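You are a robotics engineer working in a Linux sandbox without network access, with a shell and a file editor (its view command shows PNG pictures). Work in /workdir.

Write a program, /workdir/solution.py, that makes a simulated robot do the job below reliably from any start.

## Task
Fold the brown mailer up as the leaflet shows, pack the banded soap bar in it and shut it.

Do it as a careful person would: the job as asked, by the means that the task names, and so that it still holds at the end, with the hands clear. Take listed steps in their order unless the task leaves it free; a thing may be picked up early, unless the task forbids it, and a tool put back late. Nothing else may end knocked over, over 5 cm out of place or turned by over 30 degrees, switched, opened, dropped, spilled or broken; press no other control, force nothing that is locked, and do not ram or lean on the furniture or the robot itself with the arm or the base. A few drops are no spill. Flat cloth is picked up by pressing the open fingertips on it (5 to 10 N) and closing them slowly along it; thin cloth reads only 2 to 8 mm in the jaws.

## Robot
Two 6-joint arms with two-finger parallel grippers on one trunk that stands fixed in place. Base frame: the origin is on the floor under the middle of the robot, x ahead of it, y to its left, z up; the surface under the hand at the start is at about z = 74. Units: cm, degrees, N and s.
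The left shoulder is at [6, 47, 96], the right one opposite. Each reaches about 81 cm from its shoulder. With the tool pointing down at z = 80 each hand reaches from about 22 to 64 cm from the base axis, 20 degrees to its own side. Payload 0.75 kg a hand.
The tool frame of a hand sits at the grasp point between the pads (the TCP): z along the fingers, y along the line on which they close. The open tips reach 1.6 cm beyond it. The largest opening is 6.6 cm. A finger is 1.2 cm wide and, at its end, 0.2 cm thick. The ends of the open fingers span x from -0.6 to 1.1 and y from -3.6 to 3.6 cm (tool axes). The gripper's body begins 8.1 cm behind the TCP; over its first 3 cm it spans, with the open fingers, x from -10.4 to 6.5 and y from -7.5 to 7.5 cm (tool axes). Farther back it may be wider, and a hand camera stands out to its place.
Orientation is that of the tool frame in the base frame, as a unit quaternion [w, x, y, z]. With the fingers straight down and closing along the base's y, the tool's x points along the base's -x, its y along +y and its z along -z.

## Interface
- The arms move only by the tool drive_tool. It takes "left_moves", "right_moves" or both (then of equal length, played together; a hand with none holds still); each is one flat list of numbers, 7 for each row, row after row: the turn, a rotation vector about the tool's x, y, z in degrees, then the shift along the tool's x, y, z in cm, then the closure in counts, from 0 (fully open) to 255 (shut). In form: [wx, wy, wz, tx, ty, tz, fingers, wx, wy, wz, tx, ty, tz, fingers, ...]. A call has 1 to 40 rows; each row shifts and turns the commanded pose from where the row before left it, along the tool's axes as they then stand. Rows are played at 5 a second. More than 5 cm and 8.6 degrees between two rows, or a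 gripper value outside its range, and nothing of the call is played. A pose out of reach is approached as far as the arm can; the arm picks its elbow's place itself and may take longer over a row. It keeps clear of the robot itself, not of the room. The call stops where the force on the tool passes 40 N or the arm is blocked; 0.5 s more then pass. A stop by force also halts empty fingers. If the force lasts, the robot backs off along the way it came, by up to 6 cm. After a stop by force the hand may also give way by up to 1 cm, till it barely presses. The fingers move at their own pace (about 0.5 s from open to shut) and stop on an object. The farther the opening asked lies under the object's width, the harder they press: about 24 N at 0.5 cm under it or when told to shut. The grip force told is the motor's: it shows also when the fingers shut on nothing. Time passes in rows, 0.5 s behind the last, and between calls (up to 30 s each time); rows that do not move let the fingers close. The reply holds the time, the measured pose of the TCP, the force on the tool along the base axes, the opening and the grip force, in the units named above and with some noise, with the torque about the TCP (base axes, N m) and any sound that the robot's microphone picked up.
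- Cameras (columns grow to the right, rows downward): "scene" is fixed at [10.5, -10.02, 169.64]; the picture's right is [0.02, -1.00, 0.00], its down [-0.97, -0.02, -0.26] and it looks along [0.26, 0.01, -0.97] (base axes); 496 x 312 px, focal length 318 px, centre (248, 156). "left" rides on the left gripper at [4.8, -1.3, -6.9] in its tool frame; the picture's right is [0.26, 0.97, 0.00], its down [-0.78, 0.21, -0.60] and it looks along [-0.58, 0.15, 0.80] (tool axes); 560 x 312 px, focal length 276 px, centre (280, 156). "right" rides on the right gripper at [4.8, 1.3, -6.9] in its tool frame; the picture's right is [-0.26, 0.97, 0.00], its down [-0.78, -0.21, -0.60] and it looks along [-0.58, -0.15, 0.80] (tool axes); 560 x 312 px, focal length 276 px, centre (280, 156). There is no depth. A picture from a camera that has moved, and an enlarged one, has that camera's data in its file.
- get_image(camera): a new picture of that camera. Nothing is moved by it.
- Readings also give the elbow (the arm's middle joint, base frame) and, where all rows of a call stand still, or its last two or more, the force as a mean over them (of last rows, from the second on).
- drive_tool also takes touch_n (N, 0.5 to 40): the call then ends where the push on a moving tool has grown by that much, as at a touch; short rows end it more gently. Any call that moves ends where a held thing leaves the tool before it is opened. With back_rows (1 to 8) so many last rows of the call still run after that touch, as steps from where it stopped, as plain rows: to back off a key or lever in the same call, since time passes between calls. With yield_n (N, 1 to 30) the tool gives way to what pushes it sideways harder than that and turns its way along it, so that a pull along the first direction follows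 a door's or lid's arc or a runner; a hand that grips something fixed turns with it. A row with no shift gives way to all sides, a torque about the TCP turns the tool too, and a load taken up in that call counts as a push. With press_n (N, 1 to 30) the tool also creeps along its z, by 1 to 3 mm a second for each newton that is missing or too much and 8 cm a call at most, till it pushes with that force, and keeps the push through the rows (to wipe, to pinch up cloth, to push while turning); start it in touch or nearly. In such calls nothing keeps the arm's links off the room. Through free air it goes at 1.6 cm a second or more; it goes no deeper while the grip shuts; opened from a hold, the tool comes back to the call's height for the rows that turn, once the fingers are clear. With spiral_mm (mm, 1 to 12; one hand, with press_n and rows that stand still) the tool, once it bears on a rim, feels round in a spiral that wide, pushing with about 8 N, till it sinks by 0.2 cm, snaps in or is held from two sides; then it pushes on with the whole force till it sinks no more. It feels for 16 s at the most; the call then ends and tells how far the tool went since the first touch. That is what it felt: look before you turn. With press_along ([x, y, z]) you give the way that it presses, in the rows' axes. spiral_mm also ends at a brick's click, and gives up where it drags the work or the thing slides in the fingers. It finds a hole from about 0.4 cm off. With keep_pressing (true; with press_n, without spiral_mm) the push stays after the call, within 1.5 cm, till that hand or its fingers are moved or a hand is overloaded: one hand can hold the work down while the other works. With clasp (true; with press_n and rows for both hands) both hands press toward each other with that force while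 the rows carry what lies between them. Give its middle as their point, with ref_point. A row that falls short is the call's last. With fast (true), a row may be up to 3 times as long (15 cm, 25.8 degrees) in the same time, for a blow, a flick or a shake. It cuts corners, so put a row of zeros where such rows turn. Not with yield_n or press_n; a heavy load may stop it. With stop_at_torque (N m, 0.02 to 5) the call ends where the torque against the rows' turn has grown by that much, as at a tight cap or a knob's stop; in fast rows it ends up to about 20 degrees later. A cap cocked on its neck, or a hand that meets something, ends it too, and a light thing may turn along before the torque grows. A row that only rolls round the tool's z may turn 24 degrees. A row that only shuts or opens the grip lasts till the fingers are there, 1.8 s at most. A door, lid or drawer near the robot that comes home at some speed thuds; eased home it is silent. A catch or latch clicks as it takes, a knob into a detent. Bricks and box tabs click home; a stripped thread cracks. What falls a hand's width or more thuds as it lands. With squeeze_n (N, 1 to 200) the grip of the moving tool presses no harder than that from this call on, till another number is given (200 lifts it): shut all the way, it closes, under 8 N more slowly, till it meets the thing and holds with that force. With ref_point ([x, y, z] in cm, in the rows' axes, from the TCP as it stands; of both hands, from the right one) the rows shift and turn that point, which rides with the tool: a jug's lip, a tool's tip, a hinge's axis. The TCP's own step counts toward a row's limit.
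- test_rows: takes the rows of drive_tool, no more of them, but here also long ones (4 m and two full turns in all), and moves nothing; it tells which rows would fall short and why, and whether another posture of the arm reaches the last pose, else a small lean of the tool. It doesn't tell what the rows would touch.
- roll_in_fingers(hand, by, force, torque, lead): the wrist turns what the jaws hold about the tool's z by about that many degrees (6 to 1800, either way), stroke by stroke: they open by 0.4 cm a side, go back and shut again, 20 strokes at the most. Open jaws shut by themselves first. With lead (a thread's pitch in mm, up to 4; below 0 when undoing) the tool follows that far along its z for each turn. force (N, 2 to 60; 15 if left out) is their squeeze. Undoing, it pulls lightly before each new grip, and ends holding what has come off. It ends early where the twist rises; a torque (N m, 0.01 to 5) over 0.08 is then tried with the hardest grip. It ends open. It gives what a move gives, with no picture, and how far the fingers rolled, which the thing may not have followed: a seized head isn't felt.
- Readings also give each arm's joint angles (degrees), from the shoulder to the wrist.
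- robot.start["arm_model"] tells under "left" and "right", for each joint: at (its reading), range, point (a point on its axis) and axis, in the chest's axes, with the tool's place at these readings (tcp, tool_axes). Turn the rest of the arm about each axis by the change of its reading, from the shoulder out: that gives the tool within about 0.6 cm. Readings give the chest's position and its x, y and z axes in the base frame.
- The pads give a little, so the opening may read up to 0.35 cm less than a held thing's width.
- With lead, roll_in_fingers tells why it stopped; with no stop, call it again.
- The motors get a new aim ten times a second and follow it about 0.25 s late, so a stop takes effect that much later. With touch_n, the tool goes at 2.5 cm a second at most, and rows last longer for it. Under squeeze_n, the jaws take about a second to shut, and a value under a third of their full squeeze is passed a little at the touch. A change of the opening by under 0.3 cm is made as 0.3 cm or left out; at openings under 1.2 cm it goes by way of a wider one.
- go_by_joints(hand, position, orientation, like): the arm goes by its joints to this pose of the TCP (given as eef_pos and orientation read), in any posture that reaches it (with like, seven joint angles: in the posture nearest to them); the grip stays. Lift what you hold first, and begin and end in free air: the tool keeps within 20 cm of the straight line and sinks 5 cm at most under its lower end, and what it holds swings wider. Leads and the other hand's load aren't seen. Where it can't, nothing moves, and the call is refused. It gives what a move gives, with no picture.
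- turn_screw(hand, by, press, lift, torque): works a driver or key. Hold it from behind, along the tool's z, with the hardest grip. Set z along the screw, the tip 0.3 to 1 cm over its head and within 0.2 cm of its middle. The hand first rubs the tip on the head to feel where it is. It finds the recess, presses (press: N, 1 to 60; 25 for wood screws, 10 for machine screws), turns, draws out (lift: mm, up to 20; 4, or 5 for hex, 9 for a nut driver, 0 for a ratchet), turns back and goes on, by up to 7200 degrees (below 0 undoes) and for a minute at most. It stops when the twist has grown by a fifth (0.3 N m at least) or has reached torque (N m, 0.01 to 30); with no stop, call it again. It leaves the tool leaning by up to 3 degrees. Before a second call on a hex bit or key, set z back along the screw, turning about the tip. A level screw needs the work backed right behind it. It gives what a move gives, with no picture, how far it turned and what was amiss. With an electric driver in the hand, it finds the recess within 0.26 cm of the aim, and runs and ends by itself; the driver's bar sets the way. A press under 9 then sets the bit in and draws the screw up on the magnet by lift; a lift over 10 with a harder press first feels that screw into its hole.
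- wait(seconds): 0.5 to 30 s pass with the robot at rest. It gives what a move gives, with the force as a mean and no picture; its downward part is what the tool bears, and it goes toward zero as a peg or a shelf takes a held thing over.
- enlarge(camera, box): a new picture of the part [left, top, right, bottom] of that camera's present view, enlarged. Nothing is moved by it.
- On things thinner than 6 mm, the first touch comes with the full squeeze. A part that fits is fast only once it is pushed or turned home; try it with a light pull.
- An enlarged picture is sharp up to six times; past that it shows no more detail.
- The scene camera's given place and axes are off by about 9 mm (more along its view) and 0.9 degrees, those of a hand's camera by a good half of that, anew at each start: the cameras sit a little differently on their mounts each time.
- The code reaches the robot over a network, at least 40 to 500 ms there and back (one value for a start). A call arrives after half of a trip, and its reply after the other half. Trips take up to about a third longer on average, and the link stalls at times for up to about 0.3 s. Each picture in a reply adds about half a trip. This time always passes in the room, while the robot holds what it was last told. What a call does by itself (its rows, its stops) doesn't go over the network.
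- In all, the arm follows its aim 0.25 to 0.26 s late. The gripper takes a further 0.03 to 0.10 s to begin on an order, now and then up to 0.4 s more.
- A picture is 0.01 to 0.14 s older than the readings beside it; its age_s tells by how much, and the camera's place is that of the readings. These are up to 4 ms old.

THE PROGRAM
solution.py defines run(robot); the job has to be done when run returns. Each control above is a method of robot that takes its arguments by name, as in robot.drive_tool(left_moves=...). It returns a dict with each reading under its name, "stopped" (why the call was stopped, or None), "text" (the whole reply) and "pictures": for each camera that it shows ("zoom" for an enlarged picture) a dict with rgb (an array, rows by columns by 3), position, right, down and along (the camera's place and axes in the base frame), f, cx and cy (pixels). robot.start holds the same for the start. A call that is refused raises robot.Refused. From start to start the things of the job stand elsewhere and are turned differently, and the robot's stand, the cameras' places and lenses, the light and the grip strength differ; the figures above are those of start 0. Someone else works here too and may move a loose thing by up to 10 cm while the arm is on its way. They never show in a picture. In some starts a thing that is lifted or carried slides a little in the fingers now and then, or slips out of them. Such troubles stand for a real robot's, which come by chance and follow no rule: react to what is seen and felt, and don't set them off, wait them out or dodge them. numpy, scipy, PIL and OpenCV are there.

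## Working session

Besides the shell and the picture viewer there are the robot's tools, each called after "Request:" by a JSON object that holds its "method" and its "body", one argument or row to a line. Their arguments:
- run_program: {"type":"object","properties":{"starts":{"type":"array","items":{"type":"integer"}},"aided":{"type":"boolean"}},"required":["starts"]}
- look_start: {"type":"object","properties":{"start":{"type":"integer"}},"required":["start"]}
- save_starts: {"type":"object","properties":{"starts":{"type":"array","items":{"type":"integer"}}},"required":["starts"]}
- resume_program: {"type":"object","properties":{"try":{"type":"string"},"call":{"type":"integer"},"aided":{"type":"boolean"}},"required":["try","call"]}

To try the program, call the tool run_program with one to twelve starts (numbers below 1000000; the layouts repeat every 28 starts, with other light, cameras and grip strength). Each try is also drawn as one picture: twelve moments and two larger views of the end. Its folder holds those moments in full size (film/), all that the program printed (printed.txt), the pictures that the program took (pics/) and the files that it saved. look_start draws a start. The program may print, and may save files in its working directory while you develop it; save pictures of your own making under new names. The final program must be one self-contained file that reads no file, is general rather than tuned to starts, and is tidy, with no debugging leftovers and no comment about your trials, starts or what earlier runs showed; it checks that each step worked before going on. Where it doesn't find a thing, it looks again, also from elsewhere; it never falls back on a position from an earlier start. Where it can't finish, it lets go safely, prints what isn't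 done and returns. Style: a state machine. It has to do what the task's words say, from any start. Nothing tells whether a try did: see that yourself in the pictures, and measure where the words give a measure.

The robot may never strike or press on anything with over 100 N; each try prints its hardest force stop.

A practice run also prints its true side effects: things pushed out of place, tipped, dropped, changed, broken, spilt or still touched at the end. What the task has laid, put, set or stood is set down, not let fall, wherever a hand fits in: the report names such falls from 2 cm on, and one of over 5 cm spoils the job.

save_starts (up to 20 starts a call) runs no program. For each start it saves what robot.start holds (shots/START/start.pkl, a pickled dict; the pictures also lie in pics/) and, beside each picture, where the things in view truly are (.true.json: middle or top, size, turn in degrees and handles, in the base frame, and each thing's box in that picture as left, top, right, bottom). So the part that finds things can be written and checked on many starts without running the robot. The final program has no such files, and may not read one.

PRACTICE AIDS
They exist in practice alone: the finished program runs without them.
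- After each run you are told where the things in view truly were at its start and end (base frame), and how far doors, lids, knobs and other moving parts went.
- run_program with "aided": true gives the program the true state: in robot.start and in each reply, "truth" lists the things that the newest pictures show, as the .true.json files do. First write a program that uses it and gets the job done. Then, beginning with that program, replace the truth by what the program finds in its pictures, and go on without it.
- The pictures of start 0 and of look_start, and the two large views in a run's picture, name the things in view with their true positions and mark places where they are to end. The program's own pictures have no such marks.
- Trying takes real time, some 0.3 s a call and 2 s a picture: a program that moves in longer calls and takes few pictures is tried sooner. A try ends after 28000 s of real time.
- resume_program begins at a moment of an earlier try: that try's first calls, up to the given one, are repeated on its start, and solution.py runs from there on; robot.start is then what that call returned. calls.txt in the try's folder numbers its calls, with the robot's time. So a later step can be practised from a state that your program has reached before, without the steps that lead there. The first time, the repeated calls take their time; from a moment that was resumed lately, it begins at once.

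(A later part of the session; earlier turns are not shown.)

```bash
cd /workdir; cat dev/box.py; cat dev/see.py
```

```text
# ---------------------------------------------------------------- the mailer

CARD = 0.3


def _panels():
    """name: (parent, a point on its crease, the way out across the crease, outline) on the flat blank."""
    def across(*half):
        return [*half, *[(x, -y) for x, y in half[::-1]]]

    def along(*half):
        return [*half, *[(-x, y) for x, y in half[::-1]]]

    panels = {
        "base": (None, (-5.15, 0), (1, 0), across((-5.15, 8.82), (5.14, 8.82))),
        "front": ("base", (-5.15, 0), (-1, 0), across((-9.9, 0.4), (-10.6, 1.0), (-10.6, 8.55), (-5.15, 8.55))),
        "back": ("base", (5.14, 0), (1, 0), across((5.14, 8.55), (10.65, 8.55))),
        "lid": ("back", (10.65, 0), (1, 0), across((10.65, 7.8), (20.61, 7.8))),
        "tuck": ("lid", (20.61, 0), (1, 0), across((20.61, 7.3), (23.6, 7.3), (24.5, 7.05), (25.2, 6.4), (25.45, 5.5))),
    }
    ear = [(5.5, 8.5), (5.5, 12.95), (5.85, 13.3), (8.85, 13.3), (10.3, 10.7), (10.45, 8.5)]
    wing = [(10.8, 7.72), (10.9, 8.2), (11.4, 9.3), (12.3, 10.35), (13.6, 11.4), (15.25, 12.38), (18.35, 12.38), (20.05, 7.72)]
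    for side, s in SIDE.items():
        for name, parent, crease, outline in (
                ("front ear", "front", 8.5, [(-x, y) for x, y in ear]),
                ("back ear", "back", 8.5, ear),
                ("wing", "lid", 7.72, wing),
                ("outer", "base", 8.82, along((-5.25, 8.82), (-5.25, 14.34))),
                ("top", f"{side} outer", 14.34, along((-4.92, 14.34), (-4.92, 15.01))),
                ("inner", f"{side} top", 15.01, along((-4.89, 15.01), (-4.6, 20.38), (-0.95, 20.38), (-0.9, 20.68)))):
            panels[f"{side} {name}"] = (parent, (0, s * crease), (0, s), [(x, s * y) for x, y in outline])
    return panels


def _rims(spacing=0.5):
    """Points along the panels' edges: which panel, where on the blank, and the way out there."""
    rims = []
    for index, (*_, outline) in enumerate(PANELS.values()):
        corners = np.array([(x, y, 0.0) for x, y in outline])
        sense = np.sign(cross(corners, np.roll(corners, -1, 0))[:, 2].sum())
        for a, b in zip(corners, np.roll(corners, -1, 0)):
            length = np.linalg.norm(b - a)
            if length > 1.0:
                way = unit(b - a)
                rims += [(index, a + way * t, sense * cross(way, UP)) for t in np.linspace(0.3, length - 0.3, int(length / spacing))]
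    return [np.array(column) for column in zip(*rims)]


PANELS = _panels()
RIM_PANEL, RIM_SPOT, RIM_OUT = _rims()
LOCKED = (90.0, 81.0, 99.0)     # outer wall, top and inner wall of a side whose tab is in its slot


def side_folds(side, outer, top, inner):
    return {f"{side} outer": outer, f"{side} top": top, f"{side} inner": inner}


def locked_folds(side):
    return {**side_folds(side, *LOCKED), **dict.fromkeys(("front", "back", f"{side} front ear", f"{side} back ear"), 89.0)}


class Mailer:
    """Where the mailer's base lies, and how far each crease is folded."""

    def __init__(self, x, y, yaw, folds=None):
        self.centre, self.yaw = vec(x, y, TABLE), yaw
        self.folds = {**dict.fromkeys(PANELS, 0.0), **(folds or {})}

    @property
    def place(self):
        return vec(*self.centre[:2], self.yaw)

    def locked(self, panel):
        """Whether a side wall whose tab is in its slot holds this panel fast."""
        return any(panel in locked_folds(side) and side_folds(side, *LOCKED).items() <= self.folds.items() for side in HANDS)

    def frame(self, panel="base", folds=None):
        """Rotation and shift that take points of the flat blank to where that panel has them."""
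        parent, crease, out, _ = PANELS[panel]
        R, t = self.frame(parent, folds) if parent else (rz(self.yaw), self.centre)
        angle = (folds or {}).get(panel, self.folds[panel])
        fold, pivot = turn((out[1] * angle, -out[0] * angle, 0)), vec(*crease, CARD / 2)
        return R @ fold, t + R @ (pivot - fold @ pivot)

    def point(self, x, y, z, panel="base", folds=None):
        R, t = self.frame(panel, folds)
        return t + R @ vec(x, y, z)

    def way(self, x, y, z):
        return rz(self.yaw) @ vec(x, y, z)

    def axes(self, z, x):
        return tool_axes(self.way(*z), self.way(*x))

    def points(self, panels, spots):
        """Where spots of the blank are now, given the numbers of their panels."""
        R, t = map(np.array, zip(*map(self.frame, PANELS)))
        return np.einsum("nij,nj->ni", R[panels], spots) + t[panels]

    def faces(self):
        """Corners of both faces of every panel."""
        for panel, (*_, outline) in PANELS.items():
            R, t = self.frame(panel)
            for z in (0.0, CARD):
                yield np.array([(x, y, z) for x, y in outline]) @ R.T + t


# ---------------------------------------------------------------- seeing

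EDGE = 23.5     # about this far to the left the work top meets a wooden table


def camera_pose(picture):
    """Place and axes (right, down, along) of a camera as its picture gives them."""
    axes = np.column_stack([picture[key] for key in ("right", "down", "along")])
    return vec(*picture["position"]), Rotation.from_matrix(axes).as_matrix()


def nudged(pose, change):
    """A pose shifted along (cm) and turned about (degrees) its own axes."""
    p, R = pose
    return p + R @ change[:3], R @ turn(change[3:])


def chained(first, second):
    return first[0] + first[1] @ second[0], first[1] @ second[1]


def between(first, second):
    """The second pose in the frame of the first."""
    return first[1].T @ (second[0] - first[0]), first[1].T @ second[1]


class View:
    """A picture, the pose that it was taken from, and what its colours say. Brown left of `edge` is no card."""

    def __init__(self, picture, pose, edge=EDGE):
        self.pose, self.f, self.middle = pose, picture["f"], vec(picture["cx"], picture["cy"])
        rgb = cv2.GaussianBlur(picture["rgb"].astype(np.float32), (0, 0), 0.8)
        unclipped = rgb[rgb.max(2) < 250]
        white = np.median(unclipped[unclipped[:, 2] >= np.percentile(unclipped[:, 2], 85)], axis=0)
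        red, green, blue = np.moveaxis(rgb / white + 0.02, 2, 0)
        warmth, tint, light = np.log(red / blue), np.log(green / np.sqrt(red * blue)), (red + green + blue) / 3
        self.brown = red - blue
        self.card = ((warmth > 0.25) & (np.abs(tint) < 0.2)).astype(np.float32)
        self.bare = ((self.card == 0) & (light > 0.4)).astype(np.float32)
        self.green = (np.log(green / red) > 0.14) & (tint > 0.07) & (light > 0.2)
        rows, columns = np.indices(light.shape) + 0.5
        x, y, _ = np.moveaxis(self.ground(np.dstack([columns, rows])), 2, 0)
        self.evidence = (self.card * ((x > 12) & (x < 64) & (y > -36) & (y < edge)) - self.bare).astype(np.float32)

    def project(self, points, pose=None):
        p, R = pose or self.pose
        q = (points - p) @ R
        return self.middle + self.f * q[..., :2] / np.maximum(q[..., 2:], 1.0)

    def ground(self, pixels, height=TABLE):
        """Where the rays through these pixels meet a level plane."""
        p, R = self.pose
        rays = (pixels - self.middle) / self.f @ R[:, :2].T + R[:, 2]
        return p + rays * (height - p[2]) / np.minimum(rays[..., 2:], -1e-3)

    @staticmethod
    def sample(image, pixels):
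        return ndimage.map_coordinates(image, [pixels[..., 1] - 0.5, pixels[..., 0] - 0.5], order=1)

    def mask(self, box):
        """The pixels that the mailer covers."""
        mask = np.zeros(self.card.shape, np.uint8)
        for corners in box.faces():
            cv2.fillPoly(mask, [np.clip((self.project(corners) - 0.5) * 16, -1e5, 1e5).astype(np.int32)], 1, shift=4)
        return mask

    def contour(self, box):
        """Points on the mailer's outline in this view: their panels, spots, pixels and outward normals."""
        low, high, ahead, out = (self.project(box.points(RIM_PANEL, RIM_SPOT + step))
                                 for step in (0, CARD * UP, 0.1 * cross(UP, RIM_OUT), 0.1 * RIM_OUT))
        normals = (ahead - low)[:, ::-1] * (1, -1)
        normals *= (np.sign((normals * (out - low)).sum(1)) / (np.linalg.norm(normals, axis=1) + 1e-9))[:, None]
        upper = (((high - low) * normals).sum(1) > 0)[:, None]
        pixels, mask = np.where(upper, high, low), self.mask(box).astype(np.float32)
        keep = ((pixels > 4) & (pixels < vec(*mask.shape[::-1]) - 4)).all(1) & (np.linalg.norm(ahead - low, axis=1) > 0.1)
        for step in (2.0, 4.0):
            keep &= self.sample(mask, pixels + step * normals) < 0.3
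        return RIM_PANEL[keep], (RIM_SPOT + upper * CARD * UP)[keep], pixels[keep], normals[keep]

    def edges(self, pixels, normals, reach):
        """How far along each normal, within `reach` pixels, card gives way to bare ground (nan: nowhere)."""
        steps = np.arange(-2 * int(reach) - 6, 2 * int(reach) + 7) / 2
        line = pixels[:, None] + normals[:, None] * steps[:, None]
        brown, card, bare = (self.sample(image, line) for image in (self.brown, self.card, self.bare))
        fall = np.maximum(brown[:, 4:-8] - brown[:, 8:-4], 0)
        steps = steps[6:-6]
        merit = fall * card[:, :-12] * bare[:, 12:] * (1 - 0.4 * np.abs(steps) / reach)
        best = merit.argmax(1)
        weights = np.maximum(fall - 0.5 * fall[np.arange(len(best)), best, None], 0) * (np.abs(steps - steps[best, None]) < 1.2)
        return np.where(merit.max(1) > 0.03, weights @ steps / (weights.sum(1) + 1e-9), np.nan)

    def scale(self, box):
        """Pixels to the cm at the mailer."""
        return self.f / np.linalg.norm(box.centre - self.pose[0])


def search(box, views, reach, swing, step=1.0):
    """The mailer moved, by up to `reach` cm and `swing` degrees, to where its outline suits the views best."""
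    offsets = np.arange(-reach, reach + 1e-6, step)
    shifts = np.array([(x, y, 0) for x in offsets for y in offsets])
    yaws = np.arange(-swing, swing + 1e-6, 4 * step)
    scores = np.zeros((len(yaws), len(shifts)))
    for view in views:
        panels, spots, pixels, normals = (column[::3] for column in view.contour(box))
        points = box.points(panels, spots)
        depths = (points - view.pose[0]) @ view.pose[1][:, 2]
        outward = normals @ view.pose[1][:, :2].T * (depths / view.f * view.scale(box) * 0.7 * step)[:, None]
        for i, yaw in enumerate(yaws):
            for sign in (1, -1):
                moved = (points - sign * outward - box.centre) @ rz(yaw).T + box.centre
                scores[i] += sign * view.sample(view.evidence, view.project(moved + shifts[:, None])).sum(1)
    i, k = np.unravel_index(scores.argmax(), scores.shape)
    return Mailer(*(box.place + (*shifts[k, :2], yaws[i])), box.folds)


def align(views, build, leeway, reaches=(1.2, 0.9, 0.6, 0.4, 0.3, 0.3)):
    """Fit the mailer's outline to the views.

    `build` makes a mailer and the views' poses from numbers that stray from zero by about `leeway`.
    Gives the best numbers, and how many points of the outline were met of how many that were in sight."""
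    leeway, x = np.asarray(leeway, float), np.zeros(len(leeway))
    for reach in reaches:
        box, poses = build(x)
        matches, seen = [], 0
        for view, pose in zip(views, poses):
            view.pose = pose
            panels, spots, pixels, normals = view.contour(box)
            offsets = view.edges(pixels, normals, max(reach * view.scale(box), 2))
            found = np.isfinite(offsets)
            seen += (found | (view.sample(np.abs(view.evidence), pixels + 3 * normals) > 0.5)).sum()
            matches.append((panels[found], spots[found], (pixels + normals * offsets[:, None])[found], normals[found] / view.scale(box)))

        def misses(numbers):
            trial, trial_poses = build(numbers)
            return np.concatenate([((view.project(trial.points(panels, spots), pose) - pixels) * normals).sum(1)
                                   for view, pose, (panels, spots, pixels, normals) in zip(views, trial_poses, matches)])
        miss = misses(x)
        slopes = np.column_stack([(misses(x + step) - miss) * 100 for step in np.diag(leeway / 100)])
        change = np.zeros(len(x))
        for _ in range(4):
            weights = 1 / ((0.25 * reach + 0.1) ** 2 * (1 + ((miss + slopes @ change) / (0.25 * reach)) ** 2))
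            change = -np.linalg.solve(slopes.T * weights @ slopes + np.eye(len(x)), slopes.T * weights @ miss + x / leeway)
        x = x + change * leeway
    for view, pose in zip(views, build(x)[1]):
        view.pose = pose
    return x, int((np.abs(miss + slopes @ change) < 0.15).sum()), int(seen)


def locate_camera(view, box):
    """Correct a view's pose by the flat blank; tells whether the blank was seen well enough for that."""
    seeming = search(box, [view], 6, 12)
    back = rz(box.yaw - seeming.yaw)
    guess = box.centre + back @ (view.pose[0] - seeming.centre), back @ view.pose[1]
    _, met, seen = align([view], lambda x: (box, [nudged(guess, x)]), [1.5] * 3 + [3] * 3, (1.5, 1.2, 0.9, 0.6, 0.4, 0.3, 0.2, 0.2))
    return met > max(50, 0.7 * seen)


def follow(box, views, panels=()):
    """The mailer's place and the folds of these panels as the views have them, and the share of its outline that fits."""
    poses, count = [view.pose for view in views], 3 + len(panels)

    def build(x):
        folds = {**box.folds, **{panel: box.folds[panel] + change for panel, change in zip(panels, x[3:])}}
        return Mailer(*(box.place + x[:3]), folds), [nudged(pose, vec(0, 0, 0, *x[count + 3 * i:][:3])) for i, pose in enumerate(poses)]
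    x, met, seen = align(views, build, [2, 2, 5] + [8] * len(panels) + [0.15] * 3 * len(views))
    for view, pose in zip(views, poses):
        view.pose = pose
    return build(x)[0], met / max(seen, 60)


def likeliest(box, views, choices):
    """Of these sets of folds, the one with which the mailer covers the most card and the least bare ground."""
    def merit(folds):
        trial = Mailer(*box.place, {**box.folds, **folds})
        covered = sum(view.evidence[view.mask(trial) > 0].sum() / view.scale(box) ** 2 for view in views)
        return covered - 0.02 * sum(abs(angle - box.folds[panel]) for panel, angle in folds.items())
    return max(choices, key=merit)


def possible_folds(part):
    """The ways in which a panel, or a whole side wall, may stand."""
    if part in HANDS:
        loose = [(outer, curl / 2, curl / 2) for outer in range(0, 75, 10) for curl in range(0, 130, 30)]
        return [*(side_folds(part, *angles) for angles in loose), locked_folds(part)]
    low, high = {"lid": (-65, 95), "tuck": (0, 130)}.get(part, (-25, 115) if " " in part else (0, 110))
    return [{part: float(angle)} for angle in range(low, high + 1, 5)]


def track(box, views, parts=(), reach=12, swing=24):
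    """Find the mailer again, these parts newly folded; gives it and the share of its outline that fits."""
    for step in (1.0, 0.5):
        box = search(box, views, reach, swing, step)
        for part in parts:
            if not box.locked(part):
                box.folds.update(likeliest(box, views, possible_folds(part)))
        free = [panel for panel, angle in box.folds.items() if abs(angle) > 2 and not box.locked(panel)]
        box, fit = follow(box, views, free)
        reach, swing = 1.0, 2.0
    return box, fit


def table_edge(views):
    """How far to the left the work top reaches before the higher wooden table begins."""
    x, y = np.meshgrid(np.arange(24.0, 56.0), np.arange(12.0, 36.0, 0.25), indexing="ij")
    ends = []
    for view in views:
        pixels = view.project(np.dstack([x, y, np.full(x.shape, TABLE)]))
        bare, wood = (view.sample(image, pixels) > 0.5 for image in (view.bare, view.card))
        last = bare[:, :-16] & bare[:, 2:-14] & wood[:, 12:-4] & wood[:, 16:]
        ends += [y[0, 2:-14][row].max() for row in last if row.any()]
    return np.median(ends) if len(ends) > 8 else EDGE


SOAP = vec(10.5, 5.1, 3.0)
CUBE = np.array([(x, y, z) for x in (-0.5, 0.5) for y in (-0.5, 0.5) for z in (0, 1)])
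Soap = namedtuple("Soap", "centre yaw size miss")


def find_soap(views):
    """Fit the soap bar, lying on any of its faces, to the green in the views; None if there is none."""
    blobs = []
    for view in views:
        count, labels, stats, _ = cv2.connectedComponentsWithStats(cv2.morphologyEx(view.green.astype(np.uint8), cv2.MORPH_OPEN, np.ones((2, 2))))
        rows, columns = np.nonzero((labels > 0) & (stats[labels, cv2.CC_STAT_AREA] > 12))
        pixels = np.column_stack([columns, rows]) + 0.5
        spots = view.ground(pixels, TABLE + 2.5)
        near = (np.abs(spots[:, :2] - (38, -12)) < (26, 36)).all(1)
        if near.sum() > 40:
            near &= np.linalg.norm(spots - np.median(spots[near], axis=0), axis=1) < 11
            blobs.append((view, pixels[near], spots[near]))
    if not blobs:
        return None
    ways = np.array([(cos(a), sin(a)) for a in range(0, 360, 15)]).T
    spots = max((spots for *_, spots in blobs), key=len)
    (x, y), (first, second), heading = cv2.minAreaRect(spots[:, :2].astype(np.float32))

    def misses(place, size):
        corners = CUBE * size @ rz(place[2]).T + (*place[:2], TABLE)
        beyond = [((view.project(corners) @ ways).max(0) - (pixels @ ways).max(0) - 1) * np.linalg.norm(corners[0] - view.pose[0]) / view.f
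                  for view, pixels, _ in blobs]
        return np.concatenate(beyond) - 0.2
    fits = [(least_squares(misses, (x, y, heading + 90 * (second > first)), args=(size,), loss="soft_l1", f_scale=0.15), size)
            for size in (SOAP, SOAP[[0, 2, 1]], SOAP[[1, 2, 0]])]
    fit, size = min(fits, key=lambda pair: pair[0].cost * pair[1][2])
    return Soap(vec(*fit.x[:2], TABLE), (fit.x[2] + 90) % 180 - 90, size, np.median(np.abs(fit.fun)))


def soap_in_place(soap, view):
    """Whether the green that a close view shows lies where the soap bar was found."""
    corners = CUBE * (soap.size + (2.0, 1.0, 0.2)) @ rz(soap.yaw).T + soap.centre
    outline = cv2.fillConvexPoly(np.zeros(view.green.shape, np.uint8), cv2.convexHull(view.project(corners).astype(np.int32)), 1)
    pixels = np.argwhere(view.green)
    near = pixels[np.linalg.norm(view.ground(pixels[:, ::-1] + 0.5) - soap.centre, axis=1) < 16]
    return outline[tuple(near.T)].sum() > max(1500, 0.97 * len(near))


def soap_inside(box, views):
    """Whether the soap bar is seen lying in the tray."""
    spots = np.concatenate([view.ground(np.argwhere(view.green)[:, ::-1] + 0.5, TABLE + CARD + SOAP[2]) for view in views])
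    spots = np.abs((spots - box.centre) @ rz(box.yaw))
    near, within = (spots[:, :2] < (16, 20)).all(1).sum(), (spots[:, :2] < (5.0, 8.0)).all(1).sum()
    return within > max(80, 0.9 * near)


# How the hands are held to look at the mailer: (lean, bearing, roll)
WATCH, LOW = (10, 70, 70), (36, 88, 88)
STANCES = ((15, 55, 0), (25, 55, -60), (50, 90, -150), (50, 120, -30), (35, 90, 0), (50, 120, 0), (35, 90, 30),
           (25, 90, 150), (35, 20, -150), (35, 0, 150), (25, 0, 120))
# How far an arm may be off its readings: joints (degrees), base (cm), camera mount (cm, degrees)
ARM_LEEWAY = vec(0.7, 0.4, 0.6, 2.5, 2.5, 1.5, 0.8, 0.3, 0.15, 0.5, 0.5, 0.5, 0.6, 0.6, 0.6)


class Eyes:
    """The three cameras, and where they truly are."""

    def __init__(self, robot, hands):
        self.robot, self.hands = robot, hands
        pictures = robot.start["pictures"]
        self.given = {name: between(hands[name].pose(), camera_pose(pictures[name])) for name in HANDS}
        self.mounts = dict(self.given)
        self.scene, self.edge = View(pictures["scene"], camera_pose(pictures["scene"])), EDGE

    def hand_view(self, name):
        arm, picture = self.hands[name], self.robot.get_image(camera=name)["pictures"][name]
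        arm.q = arm.solve(*chained(camera_pose(picture), between(self.given[name], (np.zeros(3), np.eye(3)))), arm.q)
        return View(picture, chained(arm.pose(), self.mounts[name]), self.edge)

    def scene_view(self, middle, radius):
        """The scene camera's view, enlarged to what lies within `radius` of a point."""
        size = vec(*self.scene.card.shape[::-1])
        half = np.minimum(size / size[1] * radius * self.scene.f / np.linalg.norm(middle - self.scene.pose[0]), size / 2)
        centre = np.clip(self.scene.project(middle), half, size - half)
        reply = self.robot.enlarge(camera="scene", box=[int(round(v)) for v in (*(centre - half), *(centre + half))])
        return View(reply["pictures"]["zoom"], self.scene.pose, self.edge)

    def views(self, box):
        return [*map(self.hand_view, HANDS), self.scene_view(box.point(3, 0, 4), 24)]

    def stance(self, name, stance, target, distance):
        """Aim of an open hand whose camera has the target a little above its fingertips."""
        R, (offset, axes) = slanted(name, *stance), self.given[name]
        return Aim(target - R @ (distance * axes @ unit((0, -0.2, 1)) + offset), R, OPEN, at=(0, 0, 0))

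    def sightings(self, name, box):
        """Joint readings and true camera poses of a hand that looks at the flat blank from all round."""
        found = []
        for stance in STANCES:
            self.hands.travel({name: self.stance(name, stance, np.clip(box.point(3, 0, 0), (30, -9, 0), (42, 4, TABLE)), 24)})
            view = self.hand_view(name)
            if locate_camera(view, box):
                found.append((self.hands[name].q, view.pose))
        return found

    def calibrate(self, box, sightings):
        """Fit both arms and the blank's place to the sightings, leaving out those that disagree; gives the blank."""
        def unpack(x):
            return Mailer(*(box.place + 3 * x[:3])), dict(zip(HANDS, x[3:].reshape(2, -1) * ARM_LEEWAY))

        def misses(x):
            blank, arms = unpack(x)
            rows = []
            for name, errors in arms.items():
                for q, pose in sightings[name]:
                    p, R = self.hands[name].chain(q + errors[:6])[:2]
                    p, R = chained((p + errors[6:9], R), nudged(self.given[name], errors[9:]))
                    true_p, true_R = chained((blank.centre, rz(blank.yaw)), between((box.centre, rz(box.yaw)), pose))
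                    rows.append([*(p - true_p + 18 * (R - true_R)[:, 2]), *(0.3 * rotvec(R @ true_R.T))])
            return np.array(rows)
        x = np.zeros(33)
        while True:
            x = least_squares(lambda x: np.append(misses(x) / 0.1, x), x, loss="soft_l1", f_scale=2.0).x
            sizes = np.linalg.norm(misses(x)[:, :3], axis=1)
            print("   sizes", sizes.round(2))  #DEV
            if sizes.max() < 0.4:
                break
            name, index = [(name, i) for name in HANDS for i in range(len(sightings[name]))][sizes.argmax()]
            del sightings[name][index]
            if len(sightings[name]) < 7:
                raise Trouble("the views of the blank do not agree")
        blank, arms = unpack(x)
        for name, errors in arms.items():
            self.hands[name].correct(errors[:6], errors[6:9])
            self.mounts[name] = nudged(self.given[name], errors[9:])
        return blank
```

```bash
cd /workdir; sed -n 1,420p dev/task.py
```

```text
# ---------------------------------------------------------------- handling the mailer

OTHER = {"left": "right", "right": "left"}


class Work:
    """Hands, eyes and mailer, and the moves that all steps share."""

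    def __init__(self, robot):
        self.robot, self.hands = robot, Hands(robot)
        self.eyes, self.box = Eyes(robot, self.hands), None
        self.views, self.loose, self.taken = [], False, None

    def on(self, panel, folds, spot, R, grip=None, **more):
        """Aim at a spot of the blank, with these creases folded so far."""
        return Aim(self.box.point(*spot, panel, folds), R, grip, **more)

    def held(self, name, tilt, bearing, roll):
        """Axes of a hand whose fingers lean by `tilt` toward the lid (bearing 0) or the mailer's far side (90)."""
        return rz(self.box.yaw) @ slanted(name, tilt, bearing, roll)

    def poke(self, panel, folds, spot, R, force=0.0, gap=0.0, finger=0, face=1):
        """Aim that puts a fingertip on the outside (face 1) or inside (-1) of a panel."""
        inward = face * self.box.frame(panel, folds)[0][:, 2]
        corner = np.clip(4 * R.T @ inward, -1, 1) * (0.6, 0.2, 0)
        return self.on(panel, folds, (*spot, CARD * (face < 0)), R, closure(gap), at=finger_tip(finger, gap) + corner, push=force * inward)

    def park(self, stance=WATCH):
        self.hands.travel({name: self.eyes.stance(name, stance, vec(35, 7 * s, TABLE), 35.5) for name, s in SIDE.items()})

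    def look(self, *parts):
        """Take the hands away and find the mailer again, these parts newly folded."""
        for stance, reach, swing in ((LOW if self.box.folds["lid"] > 80 else WATCH, 12, 24), ((15, 40, 40), 16, 60), ((5, 90, 90), 16, 180)):
            self.park(stance)
            self.views = self.eyes.views(self.box)
            box, fit = track(self.box, self.views, parts, reach, swing)
            self.seen(box, fit, parts)  #DEV
            if fit > 0.65:
                self.box, self.loose = box, True
                return
        raise Lost("the mailer is not seen standing on the table")

    def confirm(self):
        """Before the first touch after a look: is the mailer still where it was seen?"""
        if self.loose:
            box, fit = track(self.box, self.eyes.views(self.box), reach=11, swing=12)
            self.say("   confirm", box.place - self.box.place, round(fit, 2))  #DEV
            if fit > 0.5 and (np.abs(box.place - self.box.place) > (1.0, 1.0, 4.0)).any():
                raise Trouble("the mailer has been moved")
            self.loose = False

    def approach(self, aims, back=6.0, near=1.0, side=0.0):
        """Bring hands from afar to just short of their aims, along the fingers."""
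        self.hands.travel({name: aim.but(side - back * aim.R[:, 2] + 2 * UP) for name, aim in aims.items()})
        self.hands.move({name: aim.but(-near * aim.R[:, 2]) for name, aim in aims.items()}, step=1.5)
        self.hands.settle(*aims)
        self.confirm()

    def withdraw(self, *names, back=6.0, up=2.0):
        ways = {}
        for name in names:
            aim = self.hands[name].aim.but(push=(0, 0, 0))
            ways[name] = [aim.but(-0.6 * aim.R[:, 2]), aim.but(-back * aim.R[:, 2] + up * UP)]
        self.hands.move(ways, step=1.5)

    def let_go(self, name, gap=3.0, back=5.0):
        aim = self.hands[name].aim.but(push=(0, 0, 0))
        self.hands.move({name: [aim, aim.but(grip=closure(gap))]}, free=False, dwell=2)
        self.withdraw(name, back=back)

    def hold(self, name, aim, force=20.0, side=0.0):
        """Hold the mailer down with shut fingertips."""
        self.approach({name: aim}, side=side)
        self.hands.move({name: [aim, aim.but(push=(0, 0, -force))]}, step=0.5, free=False)

    def hold_floor(self, name, x, y, R):
        """With the lid up, the hand comes from the front, so that it nudges the lid back and does not land on its edge."""
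        self.hold(name, Aim(self.box.point(x, y, CARD), R, SHUT), side=self.box.way(-3.2 * (self.box.folds["back"] > 80), 0, 0))

    def hold_left_wall(self):
        """Hold the tray down with both fingers laid across its left wall; lightly, or their tips would sink into it."""
        R = self.held("left", 71, 90, 90)
        self.hold("left", Aim(self.box.point(-1.0, 8.45, 5.85), R, closure(5.2), at=TIP - (0.6 * np.sign(R[2, 0]), 0, 0)), 12)

    def leave_left_wall(self):
        aim = self.hands["left"].aim.but(push=(0, 0, 0))
        self.hands.move({"left": [aim, aim.but(0.5 * UP), aim.but(self.box.way(0, 6, 3))]}, step=1.5)

    def together(self, name, way, step=1.0, brace=0.85):
        """Move a hand that works on the mailer, while the hand that holds it down pushes back."""
        holder = self.hands[OTHER[name]].aim
        braced = [holder.but(push=holder.push * UP - brace * aim.push * (1, 1, 0)) for aim in way]
        self.hands.move({name: way, OTHER[name]: braced}, step=step, free=False)

    def shut_on_card(self, name, aim):
        self.hands.move({name: aim}, step=0.8, free=False, dwell=3)
        if not 0.05 < self.hands[name].gap < 0.6:
            raise Trouble(f"the {name} hand did not get hold of the card")

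    def pinch_front(self, name, y, slant=0.0, camera=1, depth=3.0):
        """Take the standing front wall by its faces at `y`, the hand slanting out to its own side."""
        box, upright = self.box, {"front": 89}
        axes = box.frame("front", upright)[0]
        R = tool_axes(axes @ vec(cos(slant), -SIDE[name] * sin(slant), 0), axes @ vec(0, camera * SIDE[name], 0))
        pinch = self.on("front", upright, (depth - 10.6, y, CARD / 2), R, SHUT)
        self.approach({name: pinch.but(box.way(-3.5 * cos(box.folds["front"]), 0, 0), grip=closure(4.5))}, near=0.0)
        self.shut_on_card(name, pinch)
        return pinch

    def tip_up(self, name, pinch, pivots, angle):
        """Tip the mailer about two of its corners; gives the way back."""
        first, second = (self.box.point(*corner, 0) for corner in pivots)
        way = []
        for share in np.linspace(0, 1, 4):
            swing = turn(unit(second - first) * angle * share)
            way.append(pinch.but(point=first + swing @ (pinch.point - first) + 0.4 * share * UP, R=swing @ pinch.R))
        self.hands.move({name: way}, step=0.6, free=False, dwell=2)
        return way[::-1]

    def drag(self, place):
        """Press a fingertip of each hand on the flat blank and draw it to a place."""
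        box, hands = self.box, self.hands
        halfway = vec(*place[:2], box.yaw + 0.3 * (place[2] - box.yaw))
        spots, axes = {}, {}
        for name, s in SIDE.items():
            spots[name] = min(((x, 10.5 * s, CARD) for x in (-3.5, 0, 3.5, 7.5)), key=lambda spot: abs(box.point(*spot)[0] - 35))
            leans = [slanted(name, tilt, 80, 0) for tilt in (12, 22, 32, 42)]
            beyond = box.point(*spots[name]) + (1.5, -1.5 * s, 2)
            axes[name] = next((R for R in leans if hands[name].reaches(Aim(beyond, R))), leans[-1])

        def aims(where, force=0.0):
            return {name: Aim(Mailer(*where).point(*spots[name]), axes[name], SHUT, push=-force * UP) for name in HANDS}
        self.approach(aims(box.place))
        hands.move(aims(box.place), step=0.5, free=False)
        way = [aims(where, 9) for where in [*np.linspace(box.place, halfway, 4), *np.linspace(halfway, place, 4)[1:]]]
        hands.move({name: [both[name] for both in way] for name in HANDS}, step=0.6, free=False, dwell=2)
        lead = dict.fromkeys(HANDS, np.zeros(3))
        for _ in range(4):
            short = {name: (aim.point - hands[name].where()) * (1, 1, 0) for name, aim in way[-1].items()}
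            if max(map(np.linalg.norm, short.values())) < 0.3:
                break
            lead = {name: lead[name] + short[name] for name in HANDS}
            hands.move({name: aim.but(lead[name]) for name, aim in way[-1].items()}, step=0.6, free=False, dwell=2)
        hands.move(way[-1], free=False)
        self.box = Mailer(*place, box.folds)
        self.withdraw(*HANDS)

    def slide(self, name, place):
        """Slide the mailer over the table with the hand that holds it."""
        aim, box = self.hands[name].aim, self.box
        way = []
        for x, y, yaw in np.linspace(box.place, place, 5):
            R = rz(yaw - box.yaw)
            way.append(aim.but(point=vec(x, y, TABLE) + R @ (aim.point - box.centre), R=R @ aim.R))
        self.hands.move({name: way}, step=0.8, free=False)
        self.box = Mailer(*place, box.folds)

    def site(self, place):
        """A working place, shifted sideways with the free part of the work top."""
        return place + vec(0, np.interp(self.eyes.edge - EDGE, (-7, 0, 5), (-5.6, 0, 2)), 0)

    def bring_to(self, place):
        """Move the mailer to where both hands can work on it, unless it is there."""
        overhung = self.box.folds["tuck"] > 30 and self.box.folds["lid"] > -15
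        for slack in (1.0, 1.0, 1.5, 2.0):
            if (np.abs(self.box.place - place) < (slack + overhung) * vec(1.0, 1.6, 4.0)).all():
                return
            if self.box.folds["front"] < 45:
                self.drag(place)
            elif overhung:
                self.hold_left_wall()
                self.slide("left", place)
                self.leave_left_wall()
            else:
                name = "left" if self.box.centre[1] > -5 else "right"
                self.pinch_front(name, 3.0 * SIDE[name], 26, -1, 1.5 if self.box.locked("right outer") else 3.0)    # above the soap
                self.slide(name, place)
                self.let_go(name, back=8)
            self.look("front", "back")
        raise Trouble("the mailer does not stay where it is put")

    def set_back(self):
        """Put the soap bar down where it was taken, if it is still in the hand."""
        taken, self.taken = self.taken, None
        if taken and self.hands["right"].gap > 2:
            height = max(self.hands["right"].where(TIP)[2] - taken.point[2], 0)
            self.hands.travel({"right": taken.but(height * UP)})
            self.hands.move({"right": taken}, step=1.0, free=False)

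    def back_off(self):
        """After a step that went wrong: open both hands and draw them out along their fingers."""
        self.set_back()
        for name in HANDS:
            try:
                self.hands[name].rest()
                self.hands.move({name: self.hands[name].aim.but(grip=OPEN)}, free=False, dwell=3, squeeze_n=200)
                if self.hands[name].where(TIP)[2] < TABLE + 21:
                    self.withdraw(name, back=7, up=3)
            except Trouble as trouble:
                print(f"while backing off: {trouble}")
        self.park()
        self.hands.agree()


# ---------------------------------------------------------------- the steps

# Where the mailer lies (x, y, heading) while the walls go up, for the right side wall, and for packing
FOLDING, TURNED, PACKING = vec(35.4, 1.0, 10.0), vec(35.5, 2.5, -12.0), vec(32.3, -2.0, 0.0)
# How the hand is held while it turns an ear: (ear's angle, lean, bearing, roll)
EAR_HANDS = {
    "left back ear": ((-20, 42, 105, -120), (20, 42, 92, -135), (90, 46, 90, -180), (138, 50, 88, -192)),
    "right back ear": ((-20, 46, 80, 60), (90, 46, 75, 60), (140, 48, 70, 62)),
    "left front ear": ((-20, 14, 100, -180), (138, 18, 100, -180)),
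    "right front ear": ((-20, 14, 50, -80), (90, 15, 75, -90), (140, 20, 95, -90)),
}
# Where and how the other hand holds the floor down meanwhile: (x, y, lean, bearing, roll)
EAR_HOLDS = {"left": (-0.8, 3.6, 15, 75, -180), "right": (-1.0, -2.5, 20, 52, -90)}
# Folds from which on an ear counts as folded in, and a wing as turned far enough to be crimped
EAR_IN, WING_TURNED = {"front": 45, "back": 65}, 38


def spring_back(peak):
    """The angle that a crease keeps after it was folded so far."""
    return 0.62 * peak - 5.5 * np.sign(peak)


class Job(Work):
    """The leaflet's steps. Card springs back, so each crease is folded well past where it is to stay."""

    def survey(self):
        """Find the flat blank, and learn from it where the hands and cameras truly are."""
        eyes, hands = self.eyes, self.hands
        aside = {name: Aim((32, 2 + 30 * s, 94), DOWN, OPEN) for name, s in SIDE.items()}

        def blank(view, guess=Mailer(35, -4, 0), swing=180):
            return follow(search(guess, [view], 21, swing, 1.5), [view])[0]
        hands.travel(aside)
        view = eyes.scene_view(vec(38, -5, TABLE), 32)
        box = before = blank(view)
        if not locate_camera(view, box):
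            self.park()
            box = blank(eyes.hand_view("left"))
            hands.travel(aside)
            before = blank(eyes.scene_view(box.point(5, 0, 0), 23), box, 12)
        sightings = {}
        for name in HANDS:
            sightings[name] = eyes.sightings(name, box)
            hands.travel({name: aside[name]})
            view = eyes.scene_view(box.point(5, 0, 0), 23)
            again = blank(view, before, 36)
            self.say("   survey", box.place, before.place, again.place, len(sightings[name]))  #DEV
            if len(sightings[name]) < 7:
                raise Trouble("the flat blank was not seen well enough")
            if np.linalg.norm(again.centre - before.centre) > 1.0:
                raise Trouble("the blank has been moved")
        box = eyes.calibrate(box, sightings)
        self.say("   calibrated", box.place, [len(sightings[name]) for name in HANDS])  #DEV
        if locate_camera(view, box):
            eyes.scene.pose = view.pose
        self.box = box
        self.anchor()  #DEV
        self.park()
        eyes.edge = table_edge(eyes.views(box))
        self.say("   edge", eyes.edge)  #DEV

    # -- front and back walls

    def pad(self, along, camera):
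        """Axes of an open hand whose outer pad faces the front wall's edge, and which finger that is."""
        out = self.box.way(-1, 0, 0)
        edge = cross(out, UP) * camera
        R = turn(4 * cross(UP, out)) @ tool_axes(-UP * cos(along) - edge * sin(along), edge)
        return R, int(np.sign(R[:, 1] @ out))

    def lift_front(self):
        """Seat a pad on the table against the front wall's edge, and lift the edge by friction."""
        box, top = self.box, 44
        R, finger = self.pad(0, -1)

        def aim(angle, off=0.0, force=0.0, up=0.0):
            axes = box.frame("front", {"front": angle})[0]
            return self.on("front", {"front": angle}, (-10.6 - off, -2.3, 0), R, closure(5.0), at=finger_tip(finger, 5.0),
                           push=force * axes[:, 0] + up * axes[:, 2])
        self.hold_behind_front(1.8, -2.2)
        self.approach({"right": aim(0, 0.5)})
        seat = [aim(0, 0.5), aim(0, 0.5, 0, -7), aim(0, 0, 0, -7), aim(0, 0, 4, -7), aim(0, 0, 8, -7), aim(0, 0, 8, -16), aim(0, 0, 12, -16)]
        self.together("right", seat, step=0.4, brace=1.15)
        lift = [aim(a, 0, np.interp(a, (25, 42), (12, 7)), 4.5) for a in np.linspace(2, top, 8)]
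        self.together("right", [aim(0, 0, 12)] + lift, step=0.5, brace=1.15)
        self.note("pried", "right", "left")  #DEV
        self.together("right", [aim(top, 0, 4), aim(top), aim(top, 1.5)])
        box.folds["front"] = 30
        self.withdraw(*HANDS)

    def sweep_front(self, begin):
        """Push the lifted front wall over, with a pad behind its edge, and let it spring back."""
        box, hands = self.box, self.hands
        (R, finger), overlap = self.pad(15, -1), 1.1

        def aim(angle, off=0.0, load=0.0):
            gap, axes = np.interp(angle, (30, 100), (5.0, 2.5)), box.frame("front", {"front": angle})[0]
            result = self.on("front", {"front": angle}, (-10.6 + (angle > 90) * overlap, -4.5, 0), R, closure(gap), at=finger_tip(finger, gap))
            result.point += box.way(-off, 0, 0) - (angle <= 90) * overlap * UP
            result.point[2] = max(result.point[2], TABLE + 0.35)
            result.push = load * (5 * axes[:, 2] + np.interp(angle, (20, 50), (6.0, 1.5)) * axes[:, 0])
            return result
        clear = aim(begin, 1.5)
        if np.linalg.norm(hands["right"].where() - clear.point) > 8:
            hands.travel({"right": clear.but((overlap + 3) * UP)})
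        hands.move({"right": [clear.but((overlap + 1) * UP), clear]}, step=1.5)
        self.together("right", [aim(begin), aim(begin + 1, 0, 1)] + [aim(a, 0, 1) for a in np.linspace(begin + 8, 143, 9)], step=1.5)
        self.robot.wait(seconds=3)
        self.note("swept", "right")  #DEV
        self.together("right", [aim(a) for a in np.linspace(138, 76, 5)] + [aim(76, 1.5), aim(76, 1.5).but((overlap + 2) * UP)], step=2.5)
        box.folds["front"] = 76

    def hold_behind_front(self, x, y):
        self.hold_floor("left", x, y, self.box.axes(lean(-20, -28), (-0.5, -0.87, 0)))

    def fold_front(self):
        self.hold_behind_front(3.4, -1.0)
        self.sweep_front(min(self.box.folds["front"] - 2, 60))
        self.withdraw(*HANDS)

    def hold_right_flap(self):
        self.hold_floor("right", -2, -13.9, self.held("right", 35, 90, 0))

    def raise_back(self):
        """Tip the blank by its front wall, slip a finger under the lid and lift the back wall with it."""
        box, hands = self.box, self.hands

        def fork(angle, load=0.0):
            folds = {"back": min(angle, 140), "lid": min(angle / 3, 10) * load + max(angle - 140, 0)}
            R = rz(np.interp(angle, (12, 27, 100), (19, 10, -20))) @ self.held("left", 54, 90, np.interp(angle, (12, 27), (28, 18)))
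            edge = np.interp(angle, (50, 90), (1, 0))
            return self.on("tuck", folds, (22.8, 5 + 2.3 * edge, 0), R, OPEN, at=finger_tip(1) + vec(0.7 * (1 - edge), 0, -2.5 * edge),
                           push=load * 1.6 * box.frame("lid", folds)[0][:, 2])
        flat, begin = box.folds["back"] < 10, max(box.folds["back"] - 4, 8.2)
        under = fork(begin)
        hands.travel({"left": under.but(box.way(0, 4.5, 5))})
        hands.move({"left": under.but(box.way(0, 4.5, 0))})
        hands.settle("left")
        if flat:
            lower = self.tip_up("right", self.pinch_front("right", 5.5, 16), ((4.6, -20.4), (24.5, -7.0)), 10)
            hands.move({"left": under}, step=1.5)
            hands.move({"right": lower}, step=0.8, free=False)
            self.let_go("right")
            self.hold_floor("right", -1.0, 1.0, box.axes(lean(5, 12), (0, -1, 0)))
            self.together("left", [fork(a, 1) for a in np.linspace(10, 62, 6)], step=1.5)
            self.together("left", [fork(a) for a in np.linspace(55, 26, 4)], step=2.5)
            self.withdraw("right", back=7)
            self.note("half", "left")  #DEV
        self.hold_right_flap()
        if not flat:
            hands.move({"left": under}, step=1.5)
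        self.together("left", [fork(a, 1) for a in np.linspace(32 if flat else begin + 6, 80, 5)], step=1.5)
        self.together("left", [fork(a, 1) for a in np.linspace(90, 143, 6)], step=1.5)
        self.robot.wait(seconds=3)
        self.note("143", "left")  #DEV
        self.together("left", [fork(a) for a in np.linspace(135, 70, 6)], step=2.5)
        box.folds.update(back=77, lid=4)
        self.withdraw(*HANDS)

    def crease_back(self):
        """Lay the back wall over and press it down, so that it stays upright."""
        box, hands = self.box, self.hands
        self.hold_right_flap()

        def aim(angle, x, force=0.0, bend=2.0):
            R = self.held("left", np.interp(angle, (95, 136), (42, 16)), np.interp(angle, (95, 136), (99, 110)), 0)
            return self.poke("back" if x < 10.65 else "lid", {"back": angle, "lid": bend}, (x, 1.5), R, force)
        behind = aim(min(box.folds["back"] - 14, 62), 21.5)
        hands.travel({"left": [behind.but(box.way(0, 14, 5)), behind.but(4 * UP)]})
        hands.move({"left": behind})
        over = [aim(a, 21.5, 1.5, 6) for a in np.linspace(80, 136, 6)]
        self.together("left", over + [aim(138, 17, 2, 6), aim(139, 13, 3, 4), aim(140, 9.5, 5)], step=1.5)
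        press = aim(151, 9.5, 10.5)
        self.together("left", [press.but(push=press.push * (0.6, 0.6, 1.1))], step=0.5)
        self.robot.wait(seconds=10)
        self.note("pressed", "left")  #DEV
        way = [aim(140, 9.5), aim(136, 13), aim(132, 17), aim(128, 21.5)] + [aim(a, 21.5) for a in np.linspace(115, 75, 4)]
        self.together("left", way, step=2.5)
        hands.move({"left": way[-1].but(box.way(1, 0, 6))})
        box.folds.update({"back": 88, "left back ear": -20, "right back ear": -20})
        self.withdraw("right")

    # -- ears and side walls

    def fold_ear(self, name, panel):
        table = np.array(EAR_HANDS[panel], float)
        spot = (7.4 if "back" in panel else -7.4, 12.1 * SIDE[name])

        def aim(angle, force=0.0):
            R = self.held(name, *(np.interp(angle, table[:, 0], table[:, i]) for i in (1, 2, 3)))
            return self.poke(panel, {panel: angle}, spot, R, force)
        begin = min(self.box.folds[panel], 0)
        clear = 1.8 if "back" in panel else -0.8 - 4 * cos(self.box.folds["front"])    # the wall leans out over the ear
        self.approach({name: aim(begin - 19).but(self.box.way(clear, 0, 0))}, near=0.0)
        self.together(name, [aim(a, 1.8) for a in np.linspace(begin, 142, 12)], step=0.8)
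        self.robot.wait(seconds=3)
        self.note(panel, name)  #DEV
        self.together(name, [aim(a) for a in np.linspace(128, 60, 5)], step=1.5)
        self.box.folds[panel] = 82
        self.withdraw(name)

    def fold_ears(self, name):
        box, other = self.box, OTHER[name]
        x, y, *stance = EAR_HOLDS[other]
        self.hold_floor(other, x, y, self.held(other, *stance))
        back, front = f"{name} back ear", f"{name} front ear"
        if box.folds[back] < EAR_IN["back"]:
            self.fold_ear(name, back)
        if box.folds[front] < EAR_IN["front"]:
            self.hands.travel({name: Aim(box.point(-3, 20 * SIDE[name], 14), self.held(name, *EAR_HANDS[front][0][1:]))})
            self.fold_ear(name, front)
        self.withdraw(other)

    def right_back_wall(self, name):
```

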